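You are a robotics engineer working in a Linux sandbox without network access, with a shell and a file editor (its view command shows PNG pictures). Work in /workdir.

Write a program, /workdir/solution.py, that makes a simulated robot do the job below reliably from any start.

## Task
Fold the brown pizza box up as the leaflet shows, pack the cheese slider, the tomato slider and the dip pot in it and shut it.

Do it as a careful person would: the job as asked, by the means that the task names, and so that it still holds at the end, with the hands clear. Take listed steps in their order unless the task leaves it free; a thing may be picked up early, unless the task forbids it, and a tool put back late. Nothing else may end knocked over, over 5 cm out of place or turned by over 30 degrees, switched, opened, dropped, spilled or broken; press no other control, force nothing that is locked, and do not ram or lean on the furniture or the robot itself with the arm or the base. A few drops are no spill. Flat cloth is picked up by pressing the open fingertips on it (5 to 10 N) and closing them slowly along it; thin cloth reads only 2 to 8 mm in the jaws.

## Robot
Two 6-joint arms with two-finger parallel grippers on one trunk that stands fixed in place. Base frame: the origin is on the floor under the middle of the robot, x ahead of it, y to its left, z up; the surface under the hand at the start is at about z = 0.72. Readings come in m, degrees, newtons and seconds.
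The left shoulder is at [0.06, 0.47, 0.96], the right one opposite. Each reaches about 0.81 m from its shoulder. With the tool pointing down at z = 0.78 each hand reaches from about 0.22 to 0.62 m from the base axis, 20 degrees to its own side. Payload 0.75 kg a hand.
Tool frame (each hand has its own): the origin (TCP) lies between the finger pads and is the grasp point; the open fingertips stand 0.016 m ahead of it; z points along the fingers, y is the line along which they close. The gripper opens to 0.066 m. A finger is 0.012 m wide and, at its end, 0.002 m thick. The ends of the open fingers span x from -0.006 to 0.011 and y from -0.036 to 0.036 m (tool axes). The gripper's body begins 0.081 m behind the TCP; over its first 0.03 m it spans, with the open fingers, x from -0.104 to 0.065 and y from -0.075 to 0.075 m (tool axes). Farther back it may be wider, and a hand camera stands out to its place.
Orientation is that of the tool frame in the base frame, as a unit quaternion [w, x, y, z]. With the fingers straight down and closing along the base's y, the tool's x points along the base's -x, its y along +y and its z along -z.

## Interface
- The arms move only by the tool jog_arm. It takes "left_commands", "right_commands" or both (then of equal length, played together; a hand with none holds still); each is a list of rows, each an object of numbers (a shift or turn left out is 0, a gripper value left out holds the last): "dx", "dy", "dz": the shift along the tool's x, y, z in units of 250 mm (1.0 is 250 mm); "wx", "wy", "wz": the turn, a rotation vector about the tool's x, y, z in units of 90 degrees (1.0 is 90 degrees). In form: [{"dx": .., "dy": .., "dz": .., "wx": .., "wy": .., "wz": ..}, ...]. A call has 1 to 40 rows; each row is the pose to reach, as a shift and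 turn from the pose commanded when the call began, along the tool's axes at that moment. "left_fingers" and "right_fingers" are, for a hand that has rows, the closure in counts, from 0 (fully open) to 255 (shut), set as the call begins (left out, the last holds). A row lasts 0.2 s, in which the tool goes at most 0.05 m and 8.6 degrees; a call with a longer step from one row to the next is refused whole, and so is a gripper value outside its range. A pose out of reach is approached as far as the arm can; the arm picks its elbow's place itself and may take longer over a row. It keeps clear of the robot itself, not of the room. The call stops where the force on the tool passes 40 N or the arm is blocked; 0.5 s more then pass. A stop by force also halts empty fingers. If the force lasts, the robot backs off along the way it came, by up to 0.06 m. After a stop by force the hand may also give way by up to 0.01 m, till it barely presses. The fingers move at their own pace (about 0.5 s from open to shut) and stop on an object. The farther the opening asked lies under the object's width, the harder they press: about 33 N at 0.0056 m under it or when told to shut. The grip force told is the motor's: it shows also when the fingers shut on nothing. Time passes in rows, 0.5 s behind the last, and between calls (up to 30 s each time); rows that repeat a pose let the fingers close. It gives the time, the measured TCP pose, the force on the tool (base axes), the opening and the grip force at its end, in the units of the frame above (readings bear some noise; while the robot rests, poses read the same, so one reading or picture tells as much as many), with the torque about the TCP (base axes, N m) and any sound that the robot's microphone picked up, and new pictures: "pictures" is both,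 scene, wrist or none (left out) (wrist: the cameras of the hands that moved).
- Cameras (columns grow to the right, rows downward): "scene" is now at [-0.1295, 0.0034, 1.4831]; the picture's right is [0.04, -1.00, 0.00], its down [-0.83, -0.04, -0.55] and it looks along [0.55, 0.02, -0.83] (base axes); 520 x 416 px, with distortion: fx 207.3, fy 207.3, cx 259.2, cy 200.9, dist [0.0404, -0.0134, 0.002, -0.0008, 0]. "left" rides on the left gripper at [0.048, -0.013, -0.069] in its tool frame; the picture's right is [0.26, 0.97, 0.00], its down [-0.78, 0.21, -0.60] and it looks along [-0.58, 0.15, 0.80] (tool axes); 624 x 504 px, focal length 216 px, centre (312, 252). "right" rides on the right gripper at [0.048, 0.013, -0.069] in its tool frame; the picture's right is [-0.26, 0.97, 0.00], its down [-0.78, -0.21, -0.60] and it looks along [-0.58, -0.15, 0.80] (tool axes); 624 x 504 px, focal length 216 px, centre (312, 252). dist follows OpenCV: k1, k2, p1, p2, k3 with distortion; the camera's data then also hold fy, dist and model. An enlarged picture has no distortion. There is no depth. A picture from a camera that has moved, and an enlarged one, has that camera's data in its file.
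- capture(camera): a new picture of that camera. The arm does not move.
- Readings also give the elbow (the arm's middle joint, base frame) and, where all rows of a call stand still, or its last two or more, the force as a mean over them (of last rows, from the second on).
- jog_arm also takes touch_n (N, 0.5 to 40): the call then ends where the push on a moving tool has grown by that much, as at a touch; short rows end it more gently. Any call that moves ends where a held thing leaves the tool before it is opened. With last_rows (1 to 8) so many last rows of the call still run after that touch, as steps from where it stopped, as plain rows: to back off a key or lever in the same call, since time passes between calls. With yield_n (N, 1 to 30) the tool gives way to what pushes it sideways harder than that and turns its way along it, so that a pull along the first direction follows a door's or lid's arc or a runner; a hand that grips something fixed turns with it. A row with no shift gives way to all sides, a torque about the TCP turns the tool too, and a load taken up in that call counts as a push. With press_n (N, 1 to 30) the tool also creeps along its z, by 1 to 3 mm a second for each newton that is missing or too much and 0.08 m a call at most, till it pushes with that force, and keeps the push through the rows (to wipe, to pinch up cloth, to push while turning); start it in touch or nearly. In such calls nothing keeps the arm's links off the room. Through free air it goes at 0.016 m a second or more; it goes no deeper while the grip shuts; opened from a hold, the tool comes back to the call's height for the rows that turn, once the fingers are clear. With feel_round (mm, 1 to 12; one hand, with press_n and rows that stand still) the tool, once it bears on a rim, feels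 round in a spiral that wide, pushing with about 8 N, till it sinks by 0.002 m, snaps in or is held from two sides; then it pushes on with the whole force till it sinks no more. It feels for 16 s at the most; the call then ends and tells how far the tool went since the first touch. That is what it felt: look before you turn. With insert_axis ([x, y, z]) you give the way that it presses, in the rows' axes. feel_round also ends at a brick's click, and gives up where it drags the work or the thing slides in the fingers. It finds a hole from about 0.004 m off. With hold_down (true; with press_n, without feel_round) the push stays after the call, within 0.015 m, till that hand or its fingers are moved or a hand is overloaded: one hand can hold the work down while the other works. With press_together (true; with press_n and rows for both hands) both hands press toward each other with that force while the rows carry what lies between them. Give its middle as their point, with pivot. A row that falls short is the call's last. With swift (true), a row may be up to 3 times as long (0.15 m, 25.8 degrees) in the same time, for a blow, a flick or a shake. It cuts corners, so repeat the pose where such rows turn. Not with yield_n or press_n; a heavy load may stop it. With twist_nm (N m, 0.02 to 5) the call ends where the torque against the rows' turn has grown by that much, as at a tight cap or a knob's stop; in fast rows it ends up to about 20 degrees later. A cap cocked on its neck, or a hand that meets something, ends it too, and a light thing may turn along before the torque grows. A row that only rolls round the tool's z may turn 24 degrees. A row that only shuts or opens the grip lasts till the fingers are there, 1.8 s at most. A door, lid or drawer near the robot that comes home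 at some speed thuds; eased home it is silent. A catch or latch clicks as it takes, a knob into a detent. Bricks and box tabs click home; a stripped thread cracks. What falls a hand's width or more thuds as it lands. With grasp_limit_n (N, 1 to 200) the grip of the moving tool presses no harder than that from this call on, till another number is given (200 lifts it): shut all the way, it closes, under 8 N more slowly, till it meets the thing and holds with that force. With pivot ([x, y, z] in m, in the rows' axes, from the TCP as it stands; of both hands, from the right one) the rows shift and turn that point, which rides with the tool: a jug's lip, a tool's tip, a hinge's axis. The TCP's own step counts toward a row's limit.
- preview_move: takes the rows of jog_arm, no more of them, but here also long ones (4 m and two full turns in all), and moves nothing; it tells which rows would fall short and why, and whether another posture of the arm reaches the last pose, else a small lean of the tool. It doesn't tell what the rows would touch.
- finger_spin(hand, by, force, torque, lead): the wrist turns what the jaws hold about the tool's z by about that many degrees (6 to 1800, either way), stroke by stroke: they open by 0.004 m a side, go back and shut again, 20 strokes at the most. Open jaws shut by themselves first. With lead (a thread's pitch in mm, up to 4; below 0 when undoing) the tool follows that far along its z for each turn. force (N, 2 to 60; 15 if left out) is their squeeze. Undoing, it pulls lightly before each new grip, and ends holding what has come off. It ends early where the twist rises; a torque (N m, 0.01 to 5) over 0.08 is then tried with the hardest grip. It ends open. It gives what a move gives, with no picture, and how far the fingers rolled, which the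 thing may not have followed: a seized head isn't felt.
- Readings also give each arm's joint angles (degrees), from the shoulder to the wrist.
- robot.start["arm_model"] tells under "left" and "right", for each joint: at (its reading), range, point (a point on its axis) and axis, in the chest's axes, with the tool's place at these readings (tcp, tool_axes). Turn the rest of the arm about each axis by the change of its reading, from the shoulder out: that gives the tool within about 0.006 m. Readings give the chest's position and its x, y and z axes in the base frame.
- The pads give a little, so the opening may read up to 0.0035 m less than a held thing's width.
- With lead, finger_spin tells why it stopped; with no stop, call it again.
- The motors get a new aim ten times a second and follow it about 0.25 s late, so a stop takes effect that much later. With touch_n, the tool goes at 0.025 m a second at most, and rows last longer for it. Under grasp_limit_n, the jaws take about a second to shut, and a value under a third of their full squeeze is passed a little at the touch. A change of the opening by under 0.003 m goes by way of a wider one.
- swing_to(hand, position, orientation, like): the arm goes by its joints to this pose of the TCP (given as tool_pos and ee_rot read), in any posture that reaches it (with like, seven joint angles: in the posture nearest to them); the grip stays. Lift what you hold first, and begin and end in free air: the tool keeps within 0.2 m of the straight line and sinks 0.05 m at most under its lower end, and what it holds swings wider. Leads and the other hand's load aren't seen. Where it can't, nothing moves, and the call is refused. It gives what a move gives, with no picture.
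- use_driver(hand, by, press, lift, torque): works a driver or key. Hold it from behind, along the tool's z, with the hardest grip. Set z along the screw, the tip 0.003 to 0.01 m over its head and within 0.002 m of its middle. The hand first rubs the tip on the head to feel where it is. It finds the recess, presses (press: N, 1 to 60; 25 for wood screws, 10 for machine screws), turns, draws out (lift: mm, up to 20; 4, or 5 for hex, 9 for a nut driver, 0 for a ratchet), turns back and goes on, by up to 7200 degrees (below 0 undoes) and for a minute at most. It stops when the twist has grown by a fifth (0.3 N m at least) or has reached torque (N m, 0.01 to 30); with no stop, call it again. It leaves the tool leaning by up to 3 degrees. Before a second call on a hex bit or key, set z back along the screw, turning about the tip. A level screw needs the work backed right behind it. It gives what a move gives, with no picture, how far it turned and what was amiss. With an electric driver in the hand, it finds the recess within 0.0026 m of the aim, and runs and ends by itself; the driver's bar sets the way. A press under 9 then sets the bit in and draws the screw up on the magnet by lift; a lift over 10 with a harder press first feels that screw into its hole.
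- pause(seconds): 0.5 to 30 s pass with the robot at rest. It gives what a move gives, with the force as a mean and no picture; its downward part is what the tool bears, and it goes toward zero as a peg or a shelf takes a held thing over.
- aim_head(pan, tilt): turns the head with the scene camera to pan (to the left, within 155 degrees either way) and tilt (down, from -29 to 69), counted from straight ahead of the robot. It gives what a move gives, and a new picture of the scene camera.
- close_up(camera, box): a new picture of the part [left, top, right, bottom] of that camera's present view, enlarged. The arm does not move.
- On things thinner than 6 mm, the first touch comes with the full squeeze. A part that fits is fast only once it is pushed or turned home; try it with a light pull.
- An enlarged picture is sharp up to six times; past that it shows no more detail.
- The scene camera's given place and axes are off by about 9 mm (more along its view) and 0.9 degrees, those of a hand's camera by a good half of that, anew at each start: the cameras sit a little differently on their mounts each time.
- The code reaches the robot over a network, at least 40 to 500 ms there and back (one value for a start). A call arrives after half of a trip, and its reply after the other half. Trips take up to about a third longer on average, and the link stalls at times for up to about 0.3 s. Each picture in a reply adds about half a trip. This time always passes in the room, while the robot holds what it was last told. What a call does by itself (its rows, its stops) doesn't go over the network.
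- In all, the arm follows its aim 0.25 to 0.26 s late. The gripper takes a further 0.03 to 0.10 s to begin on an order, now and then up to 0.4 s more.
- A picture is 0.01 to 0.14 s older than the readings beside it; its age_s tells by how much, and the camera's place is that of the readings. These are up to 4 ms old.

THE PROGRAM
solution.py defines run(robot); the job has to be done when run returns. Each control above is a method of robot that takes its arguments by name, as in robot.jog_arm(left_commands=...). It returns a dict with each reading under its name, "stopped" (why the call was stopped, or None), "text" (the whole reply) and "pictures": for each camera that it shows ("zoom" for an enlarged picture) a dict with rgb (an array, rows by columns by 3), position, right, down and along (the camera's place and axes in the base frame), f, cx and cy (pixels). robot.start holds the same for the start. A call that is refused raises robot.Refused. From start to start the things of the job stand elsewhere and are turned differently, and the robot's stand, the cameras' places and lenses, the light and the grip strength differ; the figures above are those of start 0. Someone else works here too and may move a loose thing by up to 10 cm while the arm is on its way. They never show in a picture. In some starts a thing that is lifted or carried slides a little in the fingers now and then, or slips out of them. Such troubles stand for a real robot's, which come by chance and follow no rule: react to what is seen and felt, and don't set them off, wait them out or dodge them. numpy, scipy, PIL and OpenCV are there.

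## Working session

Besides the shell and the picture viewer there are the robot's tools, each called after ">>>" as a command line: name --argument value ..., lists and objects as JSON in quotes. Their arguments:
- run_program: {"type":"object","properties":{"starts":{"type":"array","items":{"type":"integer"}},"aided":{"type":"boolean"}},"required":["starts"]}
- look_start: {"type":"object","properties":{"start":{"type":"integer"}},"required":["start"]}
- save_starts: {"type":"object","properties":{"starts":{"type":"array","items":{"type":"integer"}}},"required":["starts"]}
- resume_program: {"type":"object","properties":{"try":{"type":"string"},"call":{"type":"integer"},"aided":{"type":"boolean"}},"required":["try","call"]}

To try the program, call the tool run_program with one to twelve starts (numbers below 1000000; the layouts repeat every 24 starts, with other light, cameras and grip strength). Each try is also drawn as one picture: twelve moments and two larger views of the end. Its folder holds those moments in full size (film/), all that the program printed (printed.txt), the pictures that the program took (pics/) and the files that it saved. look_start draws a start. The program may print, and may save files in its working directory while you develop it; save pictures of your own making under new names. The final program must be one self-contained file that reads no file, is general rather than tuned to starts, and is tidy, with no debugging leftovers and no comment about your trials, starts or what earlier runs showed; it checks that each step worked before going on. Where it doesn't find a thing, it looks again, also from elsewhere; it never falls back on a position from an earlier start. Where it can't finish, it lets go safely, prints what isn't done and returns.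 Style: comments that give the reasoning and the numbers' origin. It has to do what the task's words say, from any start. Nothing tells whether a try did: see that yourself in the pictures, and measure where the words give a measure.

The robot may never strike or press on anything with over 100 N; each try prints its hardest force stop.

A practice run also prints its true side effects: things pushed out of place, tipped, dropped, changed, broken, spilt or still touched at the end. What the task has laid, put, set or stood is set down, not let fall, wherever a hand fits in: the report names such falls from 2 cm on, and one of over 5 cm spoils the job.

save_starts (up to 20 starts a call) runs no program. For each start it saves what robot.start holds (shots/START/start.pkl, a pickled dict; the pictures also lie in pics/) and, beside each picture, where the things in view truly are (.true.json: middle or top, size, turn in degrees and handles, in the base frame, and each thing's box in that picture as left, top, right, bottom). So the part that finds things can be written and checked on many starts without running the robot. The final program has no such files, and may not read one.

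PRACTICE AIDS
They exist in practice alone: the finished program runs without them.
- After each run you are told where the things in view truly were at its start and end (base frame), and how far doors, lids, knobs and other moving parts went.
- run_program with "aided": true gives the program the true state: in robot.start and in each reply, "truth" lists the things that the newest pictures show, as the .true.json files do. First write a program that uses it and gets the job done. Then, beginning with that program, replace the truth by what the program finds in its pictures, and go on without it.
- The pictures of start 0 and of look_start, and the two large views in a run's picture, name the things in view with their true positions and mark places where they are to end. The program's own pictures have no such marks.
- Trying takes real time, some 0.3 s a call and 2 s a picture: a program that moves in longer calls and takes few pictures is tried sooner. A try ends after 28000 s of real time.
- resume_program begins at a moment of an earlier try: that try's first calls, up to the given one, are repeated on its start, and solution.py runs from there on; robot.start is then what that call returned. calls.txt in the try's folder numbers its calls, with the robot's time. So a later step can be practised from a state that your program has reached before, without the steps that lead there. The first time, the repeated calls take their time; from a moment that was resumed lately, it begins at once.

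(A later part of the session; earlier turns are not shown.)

```bash
cd /workdir; sed -n 371,700p src/f_fold.py
```

```text
        if self.reply[arm.name + '_grip_force'] < 0.5:
            raise Miss('the edge slipped off the finger')

    def lift(self, arm, ways, up=UP):
        """Follow ways that lift something, and on by what the arm trails them: a centimetre, when it is stretched."""
        self.move(arm, *ways, rest=1)
        last = ways[-1]
        for _ in range(2):
            if not arm.holding:
                self.check_edge(arm)
            low = (ways[-1].tip - arm.pose(arm.measured())[0]) @ up
            if low > 2:
                last = last._replace(tip=last.tip + up * min(low, 18))
                self.move(arm, last, rest=1)

    def raise_panel(self, name, rest):
        """Fold a panel up from the table and past its place."""
        peak, crease, start = self.overbend(name, rest), self.box.crease(name), self.box.angles[name]
        alongs = np.linspace(-1, 1, 5) * SPREAD[name[:4]]
        hold, arm, first, (R, swing, along) = self.plan_lift(
            name, lambda *how: self.edge_stroke(name, 0, peak, *how), alongs, (100, 120, 140, 155),
            20 if start < 8 else 45)
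        self.press(hold)
        if start < 8:
            self.lift(arm, self.start_lift(arm, first, R, crease, PANELS[name].reach, along))
            tip = arm.pose()[0]
            self.move(arm, Way(tip, R), Way(tip + crease.out * 18, R))
            start = 6
        steps = self.edge_stroke(name, start, peak, R, swing, along)
        self.engage_edge(arm, R, steps[0][1].tip, steps[0][1].force, crease.out)
        self.move(arm, *[way for _, way in steps[:5]], rest=1)
        if start < 30:
            self.check_edge(arm)
        self.move(arm, *[way for _, way in steps[5:]], rest=1)
        self.box, self.peaks[name] = self.box.folded({name: rest_after(peak)}), peak
        self.take(self.robot.pause(seconds=10))
        back = [way for box, way in steps if box.angles[name] > rest_after(peak) - 20][::-3]
        self.move(arm, *[Way(way.tip, way.R, step=20) for way in back[1:]])

    def ear_stroke(self, name, peak, lean, flip):
        """Box and way for each step that turns a pinched ear, the wrist leaning toward the ear's crease.

        The jaws reach 13 mm down and cross the top edge 39 mm from the crease, which leaves the inner finger
        room up to 156 degrees. On the way they bring the side wall to 87 degrees, where the ear's lower edge
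        still clears the card under it.
        """
        side, steps = PANELS[name].parent, []
        start, upright = self.box.angles[name], self.box.angles[side]
        for angle in np.linspace(start, peak, int((peak - start) / 5.9) + 2):
            box = self.box.folded({name: angle, side: np.interp(angle, [start, start + 25], [upright, 87])})
            crease = box.folded({side: min(box.angles[side] + 5, 87)}).crease(name)
            up = crease.along * np.sign(crease.along[2])
            z = np.multiply.outer(sin(lean), crease.radial(angle)) - np.multiply.outer(cos(lean), up)
            u, v = np.sign(PANELS[name].hinge)
            steps.append((box, Way(box.at(u * (88.2 + 39), v * 150.2, CARD / 2, name) + z * 13,
                                   frame(z, np.multiply.outer(flip, crease.normal(angle))))))
        return steps

    def turn_ear(self, name, rest):
        """Pinch an ear and roll the hand about its crease. A mere push would lean the softer side wall over."""
        peak, gap = min(self.overbend(name, rest), 156), 20 if name == 'back ear+' else 30
        lean, flip = np.tile(np.arange(-15, 28, 3.0), 2), np.repeat([1, -1], 15)
        steps = self.ear_stroke(name, peak, lean, flip)
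        boxes, ways = zip(*some_of(steps, 7))
        tips, R = stacked(ways)
        u, v = np.sign(PANELS[name].hinge)
        spots = [(a, b) for a in (-40, 0, 40, 55) for b in (-40, 0, 40) if np.hypot(a - 75 * u, b - 70 * v) > 125]
        spots += [(a, b) for a in (165, 178, 193) for b in (30, 55, 68, 82)]
        work, hold = self.team([(self.rate(arm, R, tips, 20, boxes, [name, PANELS[name].parent], abs(lean) / 5),
                                 self.pressing_plans(self.other(arm), spots, list(boxes[::3]))) for arm in self.arms])
        arm, steps = work.arm, self.ear_stroke(name, peak, lean[work.index], flip[work.index])
        self.press(hold, 16)
        first = steps[0][1]
        self.hover(arm, first.tip - first.R[:, 2] * 32, first.R, gap)
        self.move(arm, first)
        self.pinch(arm)
        self.move(arm, *[way for _, way in steps], gap=0, rest=1, grasp_limit_n=200)
        self.box, self.peaks[name] = self.box.folded({name: rest_after(peak) - 3}), peak
        self.take(self.robot.pause(seconds=15))
        self.move(arm, *[way for box, way in steps[-2::-1] if box.angles[name] > rest_after(peak) - 6])
        self.release(arm, 24)

    def strip(self, wall, top):
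        """The box with its front wall at an angle, and the two creases of the wall top sharing the angle 'top'."""
        return self.box.folded({'front wall': wall, 'wall top': top / 2, 'inner wall': top / 2})

    def strip_stroke(self, R, swing, along):
        """Box and way for each step that raises the front wall, from the free edge of the inner wall on.

        A push out there would fold the wall top over before the wall is up. So as soon as that edge is off
        the table, the finger goes in under it, as near to the wall top as lets the other finger clear the ears.
        """
        foot, steps = self.box.crease('front wall'), []
        walls = np.linspace(max(self.box.angles['front wall'], 22), 89, 12)
        for wall, top, lever in [(0, 0, 51.5), (0, 34, 51.5)] + [(wall, 22, 6) for wall in walls]:
            box = self.strip(wall, top)
            finger = box.crease('inner wall').point(top / 2, lever, along)
            steps.append((box, Way(finger - outer_finger(R, foot.out, FOLD_GAP), R,
                                   0.8 * fold_force(wall, 0, 196, 68) * foot.normal(wall))))
        return steps

    def raise_strip(self):
        hold, arm, first, (R, swing, along) = self.plan_lift('front wall', self.strip_stroke, STRIP_SPOTS,
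                                                             (110, 130, 150))
        self.press(hold)
        ways, out = [way for _, way in self.strip_stroke(R, swing, along)[2:]], self.box.axes()[0]
        edge = self.box.at(204.8, along, 0, 'inner wall')
        if edge[2] < TABLE + 8:
            self.lift(arm, self.start_lift(arm, first, R, self.strip(0, 0).crease('wall top'), 58.3, along))
        else:
            beside = edge - outer_finger(R, out, FOLD_GAP) + out * 12
            self.hover(arm, beside + UP * 15, R, FOLD_GAP)
            self.move(arm, Way(beside - UP * min(edge[2] - TABLE - 1, 20), R))
        self.move(arm, ways[0]._replace(force=-3 * out, step=7), *ways[1:], rest=1)
        self.box = self.strip(rest_after(89), 15)
        self.take(self.robot.pause(seconds=12))
        tip = ways[-1].tip
        self.move(arm, *[Way(tip + out * ahead + UP * up, R, step=15) for ahead, up in ((35, 5), (65, 35), (70, 70))])

    def tuck_stroke(self, side, flip, along):
        """Box, way and opening for each step that folds the wall top over and the inner wall down.

        The inner finger first presses hard just inside the wall top, which bends that alone, then goes out on
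        the inner wall and leads it down. The hand leans outward, so that the other finger gets behind the front
        wall; closing, it keeps that from springing back, and the wall top ends up between the two.
        """
        out, steps = self.box.axes()[0], []
        rest = [self.box.angles[name] for name in STRIP]
        # The three angles, how far out on the inner wall the finger is, the hand's lean and its downward push.
        keys = [(78, 14, 12, 35, 28, 0), (86, 22, 19, 35, 28, 1), (88, 34, 27, 35, 28, 2), (88, 47, 29, 35, 30, 3),
                (88, 57, 30, 34, 33, 3), (88, 58, 30, 24, 35, 5), (88, 60, 30, 15, 35, 7), (88, 72, 36, 14, 33, 10),
                (88, 82, 46, 16, 29, 10), (88, 86, 58, 21, 22, 8), (89, 86, 68, 30, 13, 5), (89, 86, 72, 44, 4, 2)]
        keys = [(*rest, 34, 28, 0)] * 2 + keys
        for k, (wall, top, inner, lever, lean, push) in enumerate(keys):
            box, R = self.box.folded(dict(zip(STRIP, (wall, top, inner)))), tilted(out, lean + 0 * side, side, flip)
            crease, foot = box.crease('inner wall'), box.crease('front wall')
            finger = crease.point(inner, lever, along)
            if k < 2:       # down beside the free edge, then in under it
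                finger += out * (20 * crease.radial(inner) @ out + 12) + UP * 25 * (k == 0)
            gap = 56
            if k > 1 and top + inner > 80:
                gap = (finger - foot.point(wall, 0)) @ foot.normal(wall) / cos(lean + wall - 90) + 1
            steps.append((box, Way(finger + outer_finger(R, out, gap), R, -UP * push), gap))
        return steps

    def tuck_strip(self):
        """Fold the wall top over and the inner wall down, working in line with a tab."""
        side, flip, along = np.tile(np.arange(-28, 29, 2.0), 2), np.repeat([0, 180], 29), 50
        spots = [(u, v) for u in (-60, -45, -30) for v in (-40, -20, 0, 20, 40)]
        steps = self.tuck_stroke(side, flip, along)
        boxes, ways, _ = zip(*some_of(steps, 7))
        tips, R = stacked(ways)
        work, hold = self.team([(self.rate(arm, R, tips, 40, boxes, STRIP, abs(abs(side) - 20) / 3),
                                 self.pressing_plans(self.other(arm), spots, [box for box, _, _ in steps[2:11]]))
                                for arm in self.arms])
        arm, steps = work.arm, self.tuck_stroke(side[work.index], flip[work.index], along)
        self.press(hold)
        self.hover(arm, *steps[0][1][:2], steps[0][2])
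        for _, way, gap in steps[1:]:
            self.move(arm, way, gap=gap, rest=1)
        self.box = self.box.folded(TUCKED)
        self.seat_tabs(arm, along, steps[-1][1].R)
        self.release(arm, 30)

    def seat_tabs(self, arm, along, R):
        """Squeeze the foot of the inner wall home.

        The tabs are 2 mm too long to pass and scrape over the base. A slight lift eases that,
        and an outward pull adds to the squeeze.
        """
        out, gap = self.box.axes()[0], self.opening(arm)
        self.move(arm, Way(self.box.at(93 - gap / 2, along, 9), R, -UP * 3), gap=gap + 2, rest=3)
        for pull in (0, 3, 5, 7, 0, 7, 9, 0, 9, 11):
            gap = self.opening(arm)
            if gap < 11:
                return
            self.move(arm, Way(self.box.at(96 - gap / 2, along, 12), R, UP * 3 + out * pull), gap=0, rest=4)
        raise Miss('the inner wall did not come home')

    def push_tabs(self):
        """A hard squeeze at the wall's foot brings the tabs over their slots; under a light one they can be pushed in.

        The jaws lean in a little, so that they bear on the foot of the inner wall and not on its top.
        """
        upright = self.box.folded({'front wall': self.rng.uniform(91, 93)})
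        arm, (way, away) = self.take_hold([upright], ['front wall'], 44.5, 200)
        for push in (0, 10, 18):
            self.move(arm, Way(way.tip - UP * push / 8, way.R, -UP * push), gap=0, rest=4, grasp_limit_n=10)
        self.move(arm, way)
        self.release(arm, 32)
        self.move(arm, away)

    def bring(self, place, slack=6):
        """Slide the box to a place where the hands have room: by a wall if one stands, else flat."""
        walls = ('side-', 'side+', 'front wall') if self.box.ground == 'base' else ('front wall',)
        walls = [name for name in walls if self.box.angles[name] > 60]
        slides = 0
        while slides < 4 and norm((self.box.place - place) * [1, 1, 2.5]) > slack:
            self.attempt('slide the box', lambda: self.shift(place, walls) if walls else self.drag(place))
            slides += 1
        return slides

    def fold(self, name, rest, least, how, place, slack):
        """Fold a panel so that it should rest at 'rest', until the pictures show it beyond 'least'."""
        self.insist(f'fold the {name}', lambda: self.box.angles[name] > least, lambda: how(name, rest), name, 9,
                    place, slack)

    def clear_place(self, name, wish):
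        """A place near the wished one where the named panel can swing up, and a hand can work at it."""
        works = []
        for along, side in itertools.product(np.array([-1, 0, 1]) * SPREAD[name[:4]], (-18.0, 18.0)):
            steps = self.edge_stroke(name, 0, 145, tilted(self.box.crease(name).out, 13.0, side), 15, along)
            tips, R = (np.array(part) for part in zip(*[way[:2] for _, way in steps[::11]]))
            works.append((self.lifter(name), FOLD_GAP, tips, R))
        return self.best_place(wish, [self.box.folded({name: angle}) for angle in (0, 45, 60, 85)], 8, works)

    def fold_sides(self):
        for name, slack in (('side-', 16), ('side+', 6)):
            self.fold(name, 85, 82, self.raise_panel, self.clear_place(name, PLACES[name]), slack)

    def fold_ears(self):
        """Once the ear next to the robot's plate is in, the box can come nearer to the left arm."""
        way = self.ear_stroke('back ear+', 90, np.array([9.0]), np.array([1]))[0][1]
        R = tilted(self.box.axes()[1], np.array([30.0]), 0.0, 90.0)
        place = self.best_place(PLACES['back ear+'], [self.box], 5, [(self.right, 20, way.tip, way.R)],
                                [(self.left, 0, self.box.at(u, 80)[None], R) for u in (180, 195)])
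        self.fold('back ear+', 91, 84, self.turn_ear, place, 7)
        place = self.best_place(PLACES['ears'], [self.box], 12)
        for name, least in (('front ear+', 81), ('front ear-', 81), ('back ear-', 84)):
            self.fold(name, 91, least, self.turn_ear, place, 12)

    def fold_front(self):
        R = tilted(self.box.axes()[0], np.array([10, 15]), np.array([-3, 20]))
        works = [(self.left, FOLD_GAP, np.array([self.box.at(193, v)] * 2), R) for v in STRIP_SPOTS]
        place = self.best_place(PLACES['front wall'], [self.box], 8, works)
        self.insist('raise the front wall', lambda: self.box.angles['front wall'] > 42, self.raise_strip,
                    'front wall', 9, place, 9)
        self.insist('fold the inner wall down until both tabs click', lambda: self.clicks >= 2,
                    lambda: self.push_tabs() if self.box.tucked else self.tuck_strip(), 'front wall', 9, place, 16)

    def pitched(self, pitch, place, bend=0.0):
        """The box with its nose up. Its lid lies flat on the table once the pitch has passed the crease's bend."""
        return Box(place, 'lid', self.box.angles | {'back wall': max(pitch, bend), 'lid': 0}, max(bend - pitch, 0))

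    def rock_up(self):
        """Fold the back wall by tipping the rest of the box up about its crease.

        The box stays nose up, as far as the crease keeps its bend. So it can slide on over the things in
        front of it, which brings its lid out from under the robot's plate, flat and in reach.
        """
        start, bend, peak = self.box.place, self.box.angles['back wall'], 97
        end = self.best_place(PLACES['lid'], [self.pitched(NOSE_UP - 5, start)], 12)
        pitches = np.r_[np.linspace(bend * (self.box.ground == 'lid'), peak, 13), np.linspace(peak, NOSE_UP, 7)[1:]]
        shares = np.interp(np.maximum.accumulate(pitches) - pitches[0], [0, 20, 45, peak], [0, 0.5, 0.95, 1])
        boxes = [self.pitched(pitch, start + (end - start) * share, bend) for pitch, share in zip(pitches, shares)]
        arm, ways = self.take_hold(boxes, ['front wall'], 38, 200)
        self.box = boxes[-1]
        self.move(arm, *ways[:13], rest=1)
        self.take(self.robot.pause(seconds=10))
        self.move(arm, *ways[13:-1])
        self.release(arm, 32)
        self.move(arm, ways[-1])

    def fold_back(self):
        self.insist('fold the back wall', lambda: self.box.ground == 'lid' and self.box.angles['back wall'] > 25,
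                    self.rock_up, 'back wall', 4)

    def start_flap(self, name, rest=20):
        """The right wrist is too straight at the flap to lift its edge by friction.

        So that hand holds the flap down instead, while the left one raises the lid by its wing.
        """
        angles = np.r_[np.linspace(0, peak_for(rest), 5), np.linspace(rest, 0, 3)]
        boxes = [Box(self.box.place, name, self.box.angles | {name: angle, 'wing+': 74}) for angle in angles]
        spots = [(u, v) for u in (-336, -344) for v in (-45, -25, -5, 15)]
        work, hold = self.team([(self.holding_plans(self.left, boxes, 'wing+', 24, swivel=True),
                                 self.pressing_plans(self.right, spots, boxes[:5:2]))])
        self.press(hold, 20)
        arm, ways, hinge = work.arm, self.grab(work, 10), self.box.crease(name)
        # The box's weight, the crease and the twist in the pinch take about 4.5 N; the stretched arm is soft.
        lifts = [way._replace(force=4.5 * unit(np.cross(hinge.along, way.tip - hinge.middle))) for way in ways[1:5]]
        self.lift(arm, lifts, unit(lifts[-1].force))
        self.box = self.box.folded({name: rest})
        self.take(self.robot.pause(seconds=3))
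        self.move(arm, ways[5])
        self.move(hold.arm, Way(hold.tips[0], hold.R), Way(hold.tips[0] + UP * 35 - hold.R[:, 2] * 20, hold.R))
        self.move(arm, *ways[6:-1], rest=1)
        self.release(arm, 32)
        self.move(arm, ways[-1])

    def raise_flap(self, name, rest):
        if self.box.angles[name] > 11:      # its edge is then high enough for a finger
            self.raise_panel(name, rest)
        else:
            self.start_flap(name)

    def fold_lid(self):
        """The wings have to stand upright to go in. The flap is left short, so that it rubs and holds the lid."""
        steps = [('wing-', 83, 81, self.raise_panel, 14), ('wing+', 78, 68, self.raise_panel, 14),
                 ('flap', 62, 55, self.raise_flap, 10),
                 ('wing+', 83, 81, self.raise_panel, 14)]        # it has been bent back as a handle
        for name, rest, least, how, slack in steps:
            self.fold(name, rest, least, how, self.clear_place(name, PLACES['lid']), slack)

    def rock_down(self):
        """Put the box back on its base. The lid rises as the nose comes down, and passes the robot's plate."""
        start, pitch, boxes = self.box.place, self.box.angles['back wall'], [self.box]
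        for share, way in ((0.15, 0.1), (0.3, 0.25), (0.45, 0.45), (0.6, 0.65), (0.75, 0.85), (0.88, 1), (1, 1)):
            shape = Box(start, 'lid', self.box.angles, pitch * share)
            place = self.best_place(start + (PLACES['packing'] - start) * way, [shape], 12)
            boxes.append(Box(place, 'lid', self.box.angles, pitch * share))
        arm, ways = self.take_hold(boxes, ['front wall'], 38, 200)
        self.move(arm, *ways[:-1], rest=1)
        self.box = Box(place, 'base', self.box.angles)
        self.release(arm, 32)
        self.move(arm, ways[-1])

    def stand(self):
        self.insist('put the box on its base', lambda: self.box.ground == 'base', self.rock_down, 'back wall', 4)
```

```bash
cd /workdir; cat src/g_pack.py src/z_run.py; cat dev/t1.py; cat dev/harness.py
```

```text
# ---------------------------------------------------------------- packing and shutting

# The items' shapes as circles (radius, height), measured in pictures, and the colours that show them:
# a slider has far more red than blue, the pot's lid far more red than green.
Item = namedtuple('Item', 'radius height circles colour')
SLIDER = Item(27.5, 42.0, ((25, 2), (27, 10), (27.5, 27), (22, 36), (10, 41)), (0, 2, 0.85))
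POT = Item(26.0, 28.0, ((26, 28),), (0, 1, 0.6))
ITEMS = {'cheese slider': SLIDER, 'tomato slider': SLIDER, 'dip pot': POT}
FLOOR = TABLE + 3.5     # the tray's and the box's alike
GENTLE_GRIP = 4.0       # buns dent from 7 N on
LOOSE_GAP = 62.0        # lets an item go without shoving its neighbours
GRIP_HEIGHT = 27.0      # of the TCP over an item's underside
CARRY_HEIGHT = 69.0     # of an item's underside: just over the walls
# Places in the box (u, v) that keep an item a centimetre from where the flap and the wings come down.
SLOTS = [(u, v) for u in (-42, -22, -2, 18, 38) for v in (-50, -25, 0, 25, 50)]


def item_slab(name, foot):
    radius, height = ITEMS[name].radius - 3, ITEMS[name].height
    return Slab([(radius * cos(a), radius * sin(a)) for a in range(0, 360, 30)], height, t=np.array(foot, float))


def silhouette(item, foot, eye, step):
    """Points on an item's outline, seen from the eye, and outward steps there."""
    around = np.c_[cos(np.arange(0, 360, 10)), sin(np.arange(0, 360, 10))]
    cloud = np.concatenate([np.c_[around * radius, np.full(36, FLOOR + height)] for radius, height in item.circles])
    outward = around @ frame(foot - eye, np.array([0.0, 1, 0]))[:, :2].T
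    return cloud[(cloud @ outward.T).argmax(0)], outward * step


def find_item(views, item, foot, reach, taken=()):
    """Where such an item stands, within reach of 'foot' and not at a place taken; None if none shows."""
    images = [view.stronger(*item.colour) for view in views]
    for reach, step in ((reach, 7), (9, 1.5), (2, 0.5)):
        places = grid([*foot[:2], 0], reach, step)
        for other in taken:
            places = places[norm(places[:, :2] - other[:2]) > (48 if step > 2 else 0)]
        place, contrast = best_match([(view, image, *silhouette(item, foot, view.eye, step + 1.5))
                                      for view, image in zip(views, images)], places)
        foot = np.r_[place[:2], FLOOR]
        if step > 2 and contrast < 0.3:
            return None
    return foot


class Packer(Folder):
    def survey(self):
        """Find the three items, wherever they are. Of the two sliders, the tomato one shows more red."""
        middle = np.array([520.0, 0.0, FLOOR])
        for tries in range(3):
            views = [self.zoom_view(middle, 430)] + [self.hand_view(arm) for arm in self.arms if tries]
            feet = []
            for item in (POT, SLIDER, SLIDER):
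                foot = find_item(views, item, middle, 400, feet)
                feet += [] if foot is None else [foot]
            if len(feet) == 3:
                break
            self.look_around()
        else:
            raise GiveUp('the sliders and the dip pot are not all to be seen')
        red, body = views[0].stronger(*POT.colour), grid([0, 0, 18], 27, 1.5)
        feet[1:] = sorted(feet[1:], key=lambda foot: sample(red, views[0].project(foot + body)).mean())
        for name, foot in zip(('dip pot', 'cheese slider', 'tomato slider'), feet):
            self.things[name] = item_slab(name, foot)
        if not any(map(self.packed, ITEMS)):
            self.things['tray'] = find_tray(views[0], np.mean(feet, axis=0))

    def spot(self, arm, name):
        """From close above, the hand's own camera tells best where its fingers will meet the item."""
        foot = find_item([self.hand_view(arm)], ITEMS[name], self.things[name].t, 14)
        if foot is None:
            raise Miss(f'the {name} is not where it was')
        return foot

    def packed(self, name):
        u, v, _ = self.box.axes() @ (self.things[name].t - self.box.at(0, 0))
        return abs(u + 2) < 60 and abs(v) < 68

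    def grips(self, foot, gap, *gone):
        """Either hand's poses at an item that stands at 'foot', worst first; 'index' tells how the item is held."""
        lean, veer, flip = (a.ravel() for a in np.meshgrid(np.arange(0, 50, 3.5), np.arange(-90, 91, 10), (90, 270)))
        things, plans = self.things, []
        self.things = {name: slab for name, slab in things.items() if name not in (*gone, 'tray')}
        for arm in self.arms:
            R = rot(2, np.radians(veer)) @ tilted(unit((arm.shoulder - foot) * [1, 1, 0]), lean, 0 * lean, flip)
            tips = np.array([foot, [*foot[:2], TABLE + CARRY_HEIGHT]]) + UP * GRIP_HEIGHT + (R @ TIP)[:, None]
            plans += [plan._replace(index=(arm, lean[plan.index], flip[plan.index])) for plan in self.rate(
                arm, R, tips, gap, [self.box], ['base'], lean / 6 + abs(veer) / 20, len(R))][::-1]
        self.things = things
        return plans

    def plan_packing(self, name):
        """The poses at the item and at its slot, chosen so that those still to come find room for the fingers too.

        The hand leans alike in both, so the item stays level.
        """
        names = [name] + [other for other in ITEMS if other != name and not self.packed(other)]
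        feet = np.array([self.box.at(*slot) for slot in SLOTS] + [self.things[n].t for n in ITEMS if n not in names])
        picks = [{plan.index: plan for plan in self.grips(self.things[other].t, FULL_GAP, *names[:k + 1])}
                 for k, other in enumerate(names)]
        places, scores, crowding = {}, {}, {}
        for slot, foot in enumerate(feet[:len(SLOTS)]):
            plans = self.grips(foot, LOOSE_GAP, *ITEMS)
            if plans:
                places[slot] = plans
                scores[slot] = [np.array([min(plan.score, pick[plan.index].score) if plan.index in pick and
                                          abs(plan.q - pick[plan.index].q).max() < 2.2 else -np.inf for plan in plans])
                                for pick in picks]
                balls = np.array([plan.balls[0] for plan in plans])[:, None] - feet[:, None]
                clear = np.maximum(norm(balls[..., :2]) - 27.5, balls[..., 2] - 42) - RADII
                crowding[slot] = 3 * np.maximum(6 - clear.min(-1), 0)
        best, taken = (-np.inf,), list(range(len(SLOTS), len(feet)))
        for slots in itertools.permutations(places, len(names)):
            apart = min(norm(a - b) for a, b in itertools.combinations(feet[[*slots, *taken]], 2))
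            if apart > 59:
                values = [scores[slot][k] - crowding[slot][:, [*slots[:k], *taken]].sum(1)
                          for k, slot in enumerate(slots)]
                worth = min(map(np.max, values)) + np.mean([value.max() for value in values]) + 2 * min(apart, 68)
                if worth > best[0]:
                    best = worth, places[slots[0]][values[0].argmax()]
        if len(best) == 1:
            raise Miss(f'no hand can take the {name} to a free place in the box')
        return picks[0][best[1].index], best[1]

    def pack_item(self, name):
        pick, place = self.plan_packing(name)
        arm, (grasp, lifted, placed, over) = pick.arm, [Way(tip, plan.R) for plan in (pick, place) for tip in plan.tips]
        self.make_room(arm, np.r_[pick.q, place.q])
        self.hover(arm, *lifted[:2], FULL_GAP)
        shift = self.spot(arm, name) - self.things[name].t
        grasp, lifted = (way._replace(tip=way.tip + shift) for way in (grasp, lifted))
        self.approach(arm, grasp, ITEMS[name].height - 2)
        arm.holding = True
        self.move(arm, gap=0, rest=8, grasp_limit_n=GENTLE_GRIP)
        self.check_held(arm, name)
        try:
            self.move(arm, lifted._replace(step=15), over._replace(step=20))
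            self.check_held(arm, name)
            self.check_place()
            self.approach(arm, placed._replace(tip=placed.tip - UP), 12)
        except Miss:
            if self.opening(arm) > ITEMS[name].radius:      # still held: put it back rather than let it fall
                tip, R = arm.pose()
                self.move(arm, Way(np.r_[tip[:2], lifted.tip[2]], R), lifted._replace(step=20), grasp)
            raise
        self.things[name] = item_slab(name, placed.tip - placed.R @ TIP - UP * GRIP_HEIGHT)
        self.release(arm, LOOSE_GAP)
        self.move(arm, over._replace(step=15))

    def approach(self, arm, way, height):
        """Come straight down to a way, taking out what the arm is off at some height above it."""
        above = way._replace(tip=way.tip + UP * height)
        self.move(arm, above._replace(tip=above.tip + UP * 6, step=15), rest=1)
        self.settle(arm)
        self.move(arm, above, way._replace(step=6), rest=1)

    def check_held(self, arm, name):
        if self.opening(arm) < ITEMS[name].radius:
            raise Miss(f'the {name} is not in the fingers')

    def pack(self):
        """Each time all three are looked for anew: one may have been moved, or have slipped out on the way."""
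        for _ in range(8):
            self.survey()
            if self.bring(self.best_place(PLACES['packing'], [self.box], 12), 35):
                self.survey()
            names = [name for name in ITEMS if not self.packed(name)]
            if not names:
                return
            self.attempt(f'pack the {names[0]}', lambda: self.pack_item(names[0]))
        raise GiveUp(f'could not pack the {names[0]}')

    def lid_stroke(self, back, side, flip, along):
        """Box, way and opening for each step that swings the lid over and leads its flap in behind the front wall.

        The rear finger pushes the lid up and slides toward its end, which pulls the back wall upright before the
        wings reach the ears. Then it slides back, and the front finger comes down on the flap and bends it in.
        """
        out, steps = self.box.axes()[0], []
        wall, lid, flap = (self.box.angles[name] for name in ('back wall', 'lid', 'flap'))
        # Back wall, lid and flap, how far the rear finger is from the lid's end, the lean, the opening and the push.
        keys = [(wall + (90 - wall) * f, lid + (38 - lid) * f, flap, np.interp(f, [0, 0.6, 1], [18, 36, 15]),
                 -back * (1 - f), 66, 0) for f in np.linspace(0, 1, 13)]
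        keys += [(90, 45, flap, 14, 0, 66, 0), (90, 53, flap, 16, 0, 66, 0), (90, 59, flap, 32, 0, 66, 0),
                 (90, 64, flap, 48, 2, 66, 1), (90, 66, 85, 53, 7, 62, 3), (90, 67, 100, 55, 11, 57, 5),
                 (90, 68, 110, 55, 13, 52, 6), (90, 73, 108, 55, 12, 53, 6), (90, 78, 105, 55, 10, 54, 6)]
        for wall, lid, flap, depth, lean, gap, push in keys:
            box = self.box.folded({'back wall': wall, 'lid': lid, 'flap': flap})
            crease, R = box.crease('lid'), tilted(out, lean + 0 * side, side, flip)
            tip = under_edge(crease.point(lid, PANELS['lid'].reach, -along), crease.radial(lid), -out, depth, R, gap)
            steps.append((box, Way(tip, R, crease.normal(lid) * min(lid / 30, 1.4) - out * push), gap))
        return steps

    def shut_lid(self):
        n, out, options = 150, self.box.axes()[0], []
        back, side, flip = self.rng.uniform(-15, 25, n), self.rng.uniform(-25, 25, n), self.rng.choice([0, 180], n)
        for along in (-30, 0):
            steps = self.lid_stroke(back, side, flip, along)
            boxes, ways, _ = zip(*some_of(steps, 8))
            tips, R = stacked(ways)
            plans = self.rate(self.right, R, tips, FULL_GAP, boxes, ('lid', 'flap', *STRIP),
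                              abs(side) / 4 + abs(back) / 8)
            options.append(([plan._replace(index=(plan.index, along)) for plan in plans],
                            self.ridge_plans(self.left, 90, (80, 86), [self.box, steps[-1][0]])))
        work, hold = self.team(options)
        arm, (i, along) = work.arm, work.index
        steps = self.lid_stroke(back[i], side[i], flip[i], along)
        self.press(hold, 16)
        first = steps[0][1]
        self.hover(arm, first.tip - out * 8 - first.R[:, 2] * 30, first.R, FULL_GAP)
        self.move(arm, first._replace(tip=first.tip - out * 8))
        self.move(arm, *[way for _, way, _ in steps[:15]], rest=1)
        for _, way, gap in steps[15:]:
            self.move(arm, way, gap=gap, rest=1)
        self.box = self.box.folded({'back wall': 90, 'lid': 78, 'flap': 90})
        self.move(arm, steps[-1][1]._replace(force=-UP), gap=FULL_GAP, rest=1)
        holder = hold.arm
        self.move(holder, Way(hold.tips[0], hold.R), Way(hold.tips[0] + UP * 20 + out * 25, hold.R))
        R = tilted(out, 0.0, side[i], flip[i])
        self.move(arm, *[Way(self.box.at(60, along, height), R, -UP * push, 5)
                         for height, push in ((74, 3), (66, 5), (59, 8), (58, 10))], rest=1)
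        self.take(self.robot.pause(seconds=20))
        self.box = self.box.folded({'lid': 90})
        self.move(arm, *[Way(self.box.at(60, along, height), R) for height in (62, 75, 110)], rest=1)

    def shut(self):
        self.insist('shut the lid', lambda: self.box.angles['lid'] > 84, self.shut_lid, 'lid', 3,
                    self.best_place(PLACES['packing'], [self.box], 12), 45)


def run(robot):
    worker = Packer(robot)
    steps = [('find the box', worker.find_bearings), ('find what goes into it', worker.survey),
             ('fold the sides up', worker.fold_sides), ('fold the ears in', worker.fold_ears),
             ('fold the front wall up and over', worker.fold_front), ('fold the back wall up', worker.fold_back),
             ('fold the wings and the flap in', worker.fold_lid), ('put the box on its base', worker.stand),
             ('pack the sliders and the dip pot', worker.pack), ('shut the lid', worker.shut)]
    try:
        while steps:
            steps[0][1]()
            steps.pop(0)
        print('The box is folded, packed and shut.')
    except (GiveUp, Miss) as trouble:
        print(f'Stopped: {trouble}. Not done: {"; ".join(what for what, _ in steps)}.')
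    finally:
        worker.stand_clear()
def test(d):
    d.rescue=False
    if not STATE: d.begin()
    else: d.look()
    A=lambda k:d.box.angles[k]
    if A('front wall')<80:
        if A('back ear+')<30: d.fold_sides()
        if A('front wall')<8: d.fold_ears()
        d.fold_front()
    if A('wing+')<80 or d.box.ground=='lid':
        d.fold_back()
        d.fold_lid(); d.stand()
    d.pack(); d.shut(); d.stand_clear()
import pickle, time
np.set_printoptions(precision=1, suppress=True, linewidth=200)
TRUE={'left side':'side-','right side':'side+','left front ear':'front ear-','right front ear':'front ear+','left back ear':'back ear-','right back ear':'back ear+','left lid wing':'wing-','right lid wing':'wing+','lid flap':'flap'}
SHORT=lambda k:''.join(w[0] for w in k.split()).upper()+k[-1]*(k[-1] in'+-')
I=lambda v:'['+' '.join('%.0f'%x for x in v)+']'
CAP=2600; _print=print
class Counting:
    def __init__(s,robot,n=0): s._r=robot; s.start=robot.start; s.Refused=robot.Refused; s.n=n; s.known={}; s.fresh={}
    def __getattr__(s,k):
        f=getattr(s._r,k)
        def g(**a):
            r=f(**a); s.n+=1; s.learn(r); return r
        return g
    def learn(s,r):
        s.last=r.get('truth')
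        for t in r.get('truth') or []:
            k=t['name'].replace('brown pizza box','').strip() or 'base'; k=TRUE.get(k,k); s.known[k]=s.fresh[k]=t
def true_box(fresh,box):
    ang={k:t['now'] for k,t in fresh.items() if 'now' in t and k in PANELS}; b=box.folded(ang); P=[];Q=[]
    for k,t in fresh.items():
        if k=='base': P.append(b.at(0,0,1.5,'base')); Q.append(t['centre'])
        elif k in PANELS and k in('side+','side-','front wall','back wall','lid','flap'): P.append(b.crease(k).middle); Q.append(t['pivot'])
    if len(P)<3: return b,None
    P=np.array(P);Q=np.array(Q)*1000+[0,0,.5]; p=P[:,:2]-P[:,:2].mean(0); q=Q[:,:2]-Q[:,:2].mean(0)
    a=np.arctan2(np.sum(p[:,0]*q[:,1]-p[:,1]*q[:,0]),np.sum(p*q)); R=rot(2,a)[:2,:2]
    return b.moved(np.r_[Q[:,:2].mean(0)+R@(b.place[:2]-P[:,:2].mean(0)),b.place[2]+np.degrees(a)]),abs(Q[:,2]-P[:,2]).max()
def known_things(T):
    o={}
    for k in('cheese slider','tomato slider','dip pot'):
        if k in T: c=np.array(T[k]['centre'])*1000; o[k]=item_slab(k,np.r_[c[:2],c[2]-T[k]['size'][2]*500])
    if 'order tray' in T: t=T['order tray']; o['tray']=Slab(rectangle(-50,50,-135,135),9,rot(2,np.radians(t['yaw'])),np.r_[np.array(t['centre'][:2])*1000,TABLE])
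    if 'pizza box leaflet' in T: c=np.array(T['pizza box leaflet']['centre'])*1000; yaw=T['pizza box leaflet']['yaw']
    else: c=np.array([420,-500,853.]); yaw=-135
    R=rot(2,np.radians(yaw))@rot(0,np.radians(54)); o['leaflet']=Slab(rectangle(-210,210,-200,164),60,R,c-R[:,2]*60)
    return o
class Dev(TOP):
    def __init__(s,robot,state=None):
        s.log=open('log.txt','w'); s.rec=[]; s.shots=[]; s.off=np.zeros(3); s.fine=s.both=s.rescue=False; s.told={}
        c=Counting(robot); c.learn(robot.start)
        if state: c.start=state['stub']
        super().__init__(c)
        if state:
            for arm,d in zip(s.arms,state['arms']): arm.__dict__.update(d)
            s.box=Box(*state['box']); s.robot.n=state['n']; s.things={k:item_slab(k,np.r_[v[3][:2],max(v[3][2],723)]) if k in ITEMS else Slab(*v) for k,v in state['things'].items()}
            s.__dict__.update({{'shift':'off'}.get(k,k):v for k,v in state['more'].items()}); s.scene=View(state['scene'],None,None); s.scene.R,s.scene.eye=s.camera(s.scene,s.errors)
    def say(s,*a): _print(s.robot.n,*a,file=s.log,flush=True)
    def save(s,name):
        v=s.scene; R,e=v.told
        pickle.dump(dict(arms=[a.__dict__ for a in s.arms],box=(s.box.place,s.box.ground,s.box.angles),n=s.robot.n,things={k:(t.corners,t.thickness,t.R,t.t) for k,t in s.things.items()},
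            more={k:getattr(s,k) for k in('errors','off','peaks','clicks') if hasattr(s,k)},scene=dict(right=R[:,0],down=R[:,1],along=R[:,2],position=e/1000,f=v.focal[0],cx=v.centre[0],cy=v.centre[1],dist=v.lens,rgb=None)),open(f'state_{name}.pkl','wb'))
        s.say('STATE',name,'t=%.0f'%s.reply.get('t',0))
    def take(s,r):
        for l in r['text'].split('\n'):
            if getattr(s,'reply',None) is not None and l and not l.startswith(('t:','left_','right_','chest','head pan','left joints allow','right joints allow','stops so far','picture','scene','left:','right:','truth','zoom')): s.say('|',l[:220])
        if r.get('t',0)>CAP: raise RuntimeError('cap')
        return super().take(r)
    def play(s,paths,gaps=None,**k):
        try: super().play(paths,gaps,**k)
        finally:
            for a in paths: s.rec.append((s.robot.n,a.name,a.q,a.measured(),a.sliding,a.force,np.array(s.reply[a.name+'_wrist_force']),a.sent,a.offsets))
            pickle.dump(s.rec,open('rec.pkl','wb'))
    def view(s,picture,arm=None):
        v=super().view(picture,arm)
        s.shots.append(dict(n=s.robot.n,arm=arm and arm.name,pic={k:x for k,x in picture.items() if k!='rgb'},read=[a.read for a in s.arms],gaps=[a.gap for a in s.arms],errors=s.errors,box=s.box and (s.box.place,s.box.ground,s.box.angles),truth=s.robot.last))
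        pickle.dump(s.shots,open('shots.pkl','wb')); return v
    def team(s,options):
        w,h=super().team(options)
        d=lambda p:f"{p.arm.name[0]} {p.score:.0f} at {I(s.local(p.tips[0])[:2])} z {I(100*(s.box.axes()@p.R.reshape(-1,3,3)[-1][:,2])[:2])}"
        s.say(f'team apart {arm_to_arm(w.balls[:,None],h.balls).min():.0f}:',d(w),'|',d(h)); return w,h
    def grab(s,plan,force): s.say('hold',round(plan.score),plan.arm.name); return super().grab(plan,force)
    def locate(s,*a): r=super().locate(*a); s.shares.append(r[1]); return r
    def fit(s,*a,**k):
        r=super().fit(*a,**k)
        if 'doubt' in k: s.say('calibration',r[2])
        return r
    def spot(s,arm,name): f=super().spot(arm,name); s.say('   spot',name,s.item_error(name,f)); return f
    def plan_packing(s,name):
        p,q=super().plan_packing(name); s.say('carry',name,p.arm.name,round(p.score),round(q.score),'lean %.0f'%np.degrees(np.arccos(-p.R[2,2])),'slot',I(s.local(q.tips[0]-q.R@TIP))); return p,q
    def insist(s,what,*a,**k): s.say('STEP',what); super().insist(what,*a,**k); s.saves=getattr(s,'saves',0)+1; s.save('%d'%s.robot.n)
    def attempt(s,what,*a):
        super().attempt(what,*a)
        if what[:4]=='pack': s.save('%d'%s.robot.n)
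    def move(s,arm,*ways,**k):
        super().move(arm,*ways,**k)
        if s.box and k.get('rest') and (arm.force.any() or arm.holding or len(ways)>1): s.show(arm)
    def local(s,p): return s.box.axes()@(p-s.box.at(0,0,0))
    def show(s,arm,tag=''):
        p=arm.pose(arm.measured())[0]; A=s.box.axes()
        s.say(' ',tag,arm.name[0],'tip',I(s.local(p)),'err',I(A@(p-arm.pose()[0])),'ff',I(A@arm.force),'F',I(A@s.reply[arm.name+'_wrist_force']),'gap %.1f'%s.opening(arm),'grip',s.reply[arm.name+'_grip_force'])
    def tell(s,tag=''):
        b,dz=true_box(s.robot.fresh,s.box)
        s.say('   T',tag,b.place+s.off,'' if dz is None or dz<2.5 else f'dz {dz:.0f}',' '.join(f"{SHORT(k)}={t['now']:.0f}" for k,t in sorted(s.robot.fresh.items()) if abs(t.get('now',0))>0.5))
        return b
    def peek(s,tag='',cam='scene'):
        s.robot.fresh={}; s.robot.capture(camera=cam); return s.tell(tag)
    def look_around(s,panel=None):
        s.robot.fresh={}; return super().look_around(panel)
    def look(s,panel=None,before=None):
        s.shares=[]
        try: super().look(panel,before)
        finally: s.judge(s.box,s.shares)
    def judge(s,box,shares):
        F=s.robot.fresh; s.bad=None; al=lambda b:' '.join(f"{SHORT(k)}={a:.0f}" for k,a in b.angles.items() if abs(a)>3 and k!='inner wall')
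        if not F: s.say('   L',np.round(shares,2).tolist(),box.place,box.ground[0],al(box)); return
        T,dz=true_box(F,box)
        if dz and dz>8:
            T2,dz2=true_box(F,Box(box.place,'lid' if box.ground=='base' else 'base',box.angles))
            if dz2<dz: T,dz=T2,dz2
        d=box.place-T.place-s.off; top=lambda b:b.angles['wall top']+b.angles['inner wall']
        e={SHORT(k):box.angles[k]-T.angles[k] for k in PANELS if k not in('wall top','inner wall') and k in F}; e['top']=(top(box)-top(T))/2
        if norm(d*[1,1,3])>9 or max(map(abs,e.values()))>9 or (T.ground!=box.ground and T.angles['back wall']>5): s.bad=T.moved(T.place+s.off)
        s.say('   L'+' BAD'*bool(s.bad),np.round(shares,2).tolist(),I(T.place+s.off),T.ground[0]+(f' dz {dz:.0f}' if dz and dz>3 else ''),' '.join(f"{SHORT(k)}={t['now']:.0f}" for k,t in sorted(F.items()) if abs(t.get('now',0))>2 and abs(t['now']-s.told.get(k,0))>2),'| err',d,' '.join(f'{k}{v:+.0f}' for k,v in e.items() if abs(v)>2.5))
        s.told.update({k:t['now'] for k,t in F.items() if 'now' in t and abs(t['now']-s.told.get(k,0))>2})
    def item_error(s,name,foot):
        t=s.robot.known.get(name); return I(foot[:2]-np.array(t['centre'][:2])*1000-s.off[:2]) if t and foot is not None else foot
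    def survey(s):
        super().survey(); t=s.robot.known.get('order tray'); r=s.things['tray']
        s.say('   survey',[s.item_error(k,s.things[k].t) for k in ITEMS],[I(s.local(s.things[k].t)[:2]) for k in ITEMS if s.packed(k)],'tray',t and (I(r.t[:2]-np.array(t['centre'][:2])*1000-s.off[:2]),round((np.degrees(np.arctan2(r.R[1,0],r.R[0,0]))-t['yaw']+90)%180-90)))
    def begin(s):
        s.find_bearings(); b,_=true_box(s.robot.known,s.box); s.off=(s.box.place-b.place)*bool(s.robot.known)
        L=s.things['leaflet']; t=s.robot.known.get('pizza box leaflet')
        s.say('cal',I(s.box.place),'off truth',s.off,'leaflet',t and I(L.world([0,0,60])-np.array(t['centre'])*1000),'offsets',I(np.degrees(s.left.offsets)),I(np.degrees(s.right.offsets)))
        s.survey(); s.save('cal')
_init=View.__init__
def _vi(s,p,arm,balls): _init(s,p if p['rgb'] is not None else dict(p,rgb=np.zeros((416,520,3),np.uint8)),arm,balls)
View.__init__=_vi
def AB(a,b,h=45): return np.array([(a+b)/2**.5,(a-b)/2**.5,h])
def run(robot):
    global STATE
    if not robot.start.get('t'): STATE=None
    if STATE:
        q=np.radians([np.delete(robot.start[n+'_joint angles'],2)*Arm(n).signs for n in('left','right')])
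        STATE=min(STATE,key=lambda st:abs(np.array([a['read'] for a in st['arms']])-q).sum())
    d=Dev(robot,STATE); globals()['print']=lambda *a:d.say('miss',*a)
    try: test(d)
    except Exception as e:
        import traceback; d.say(traceback.format_exc()[-900:])
    d.say('END t=%.0f cpu %.0f'%(d.reply.get('t',0),time.process_time()))
```

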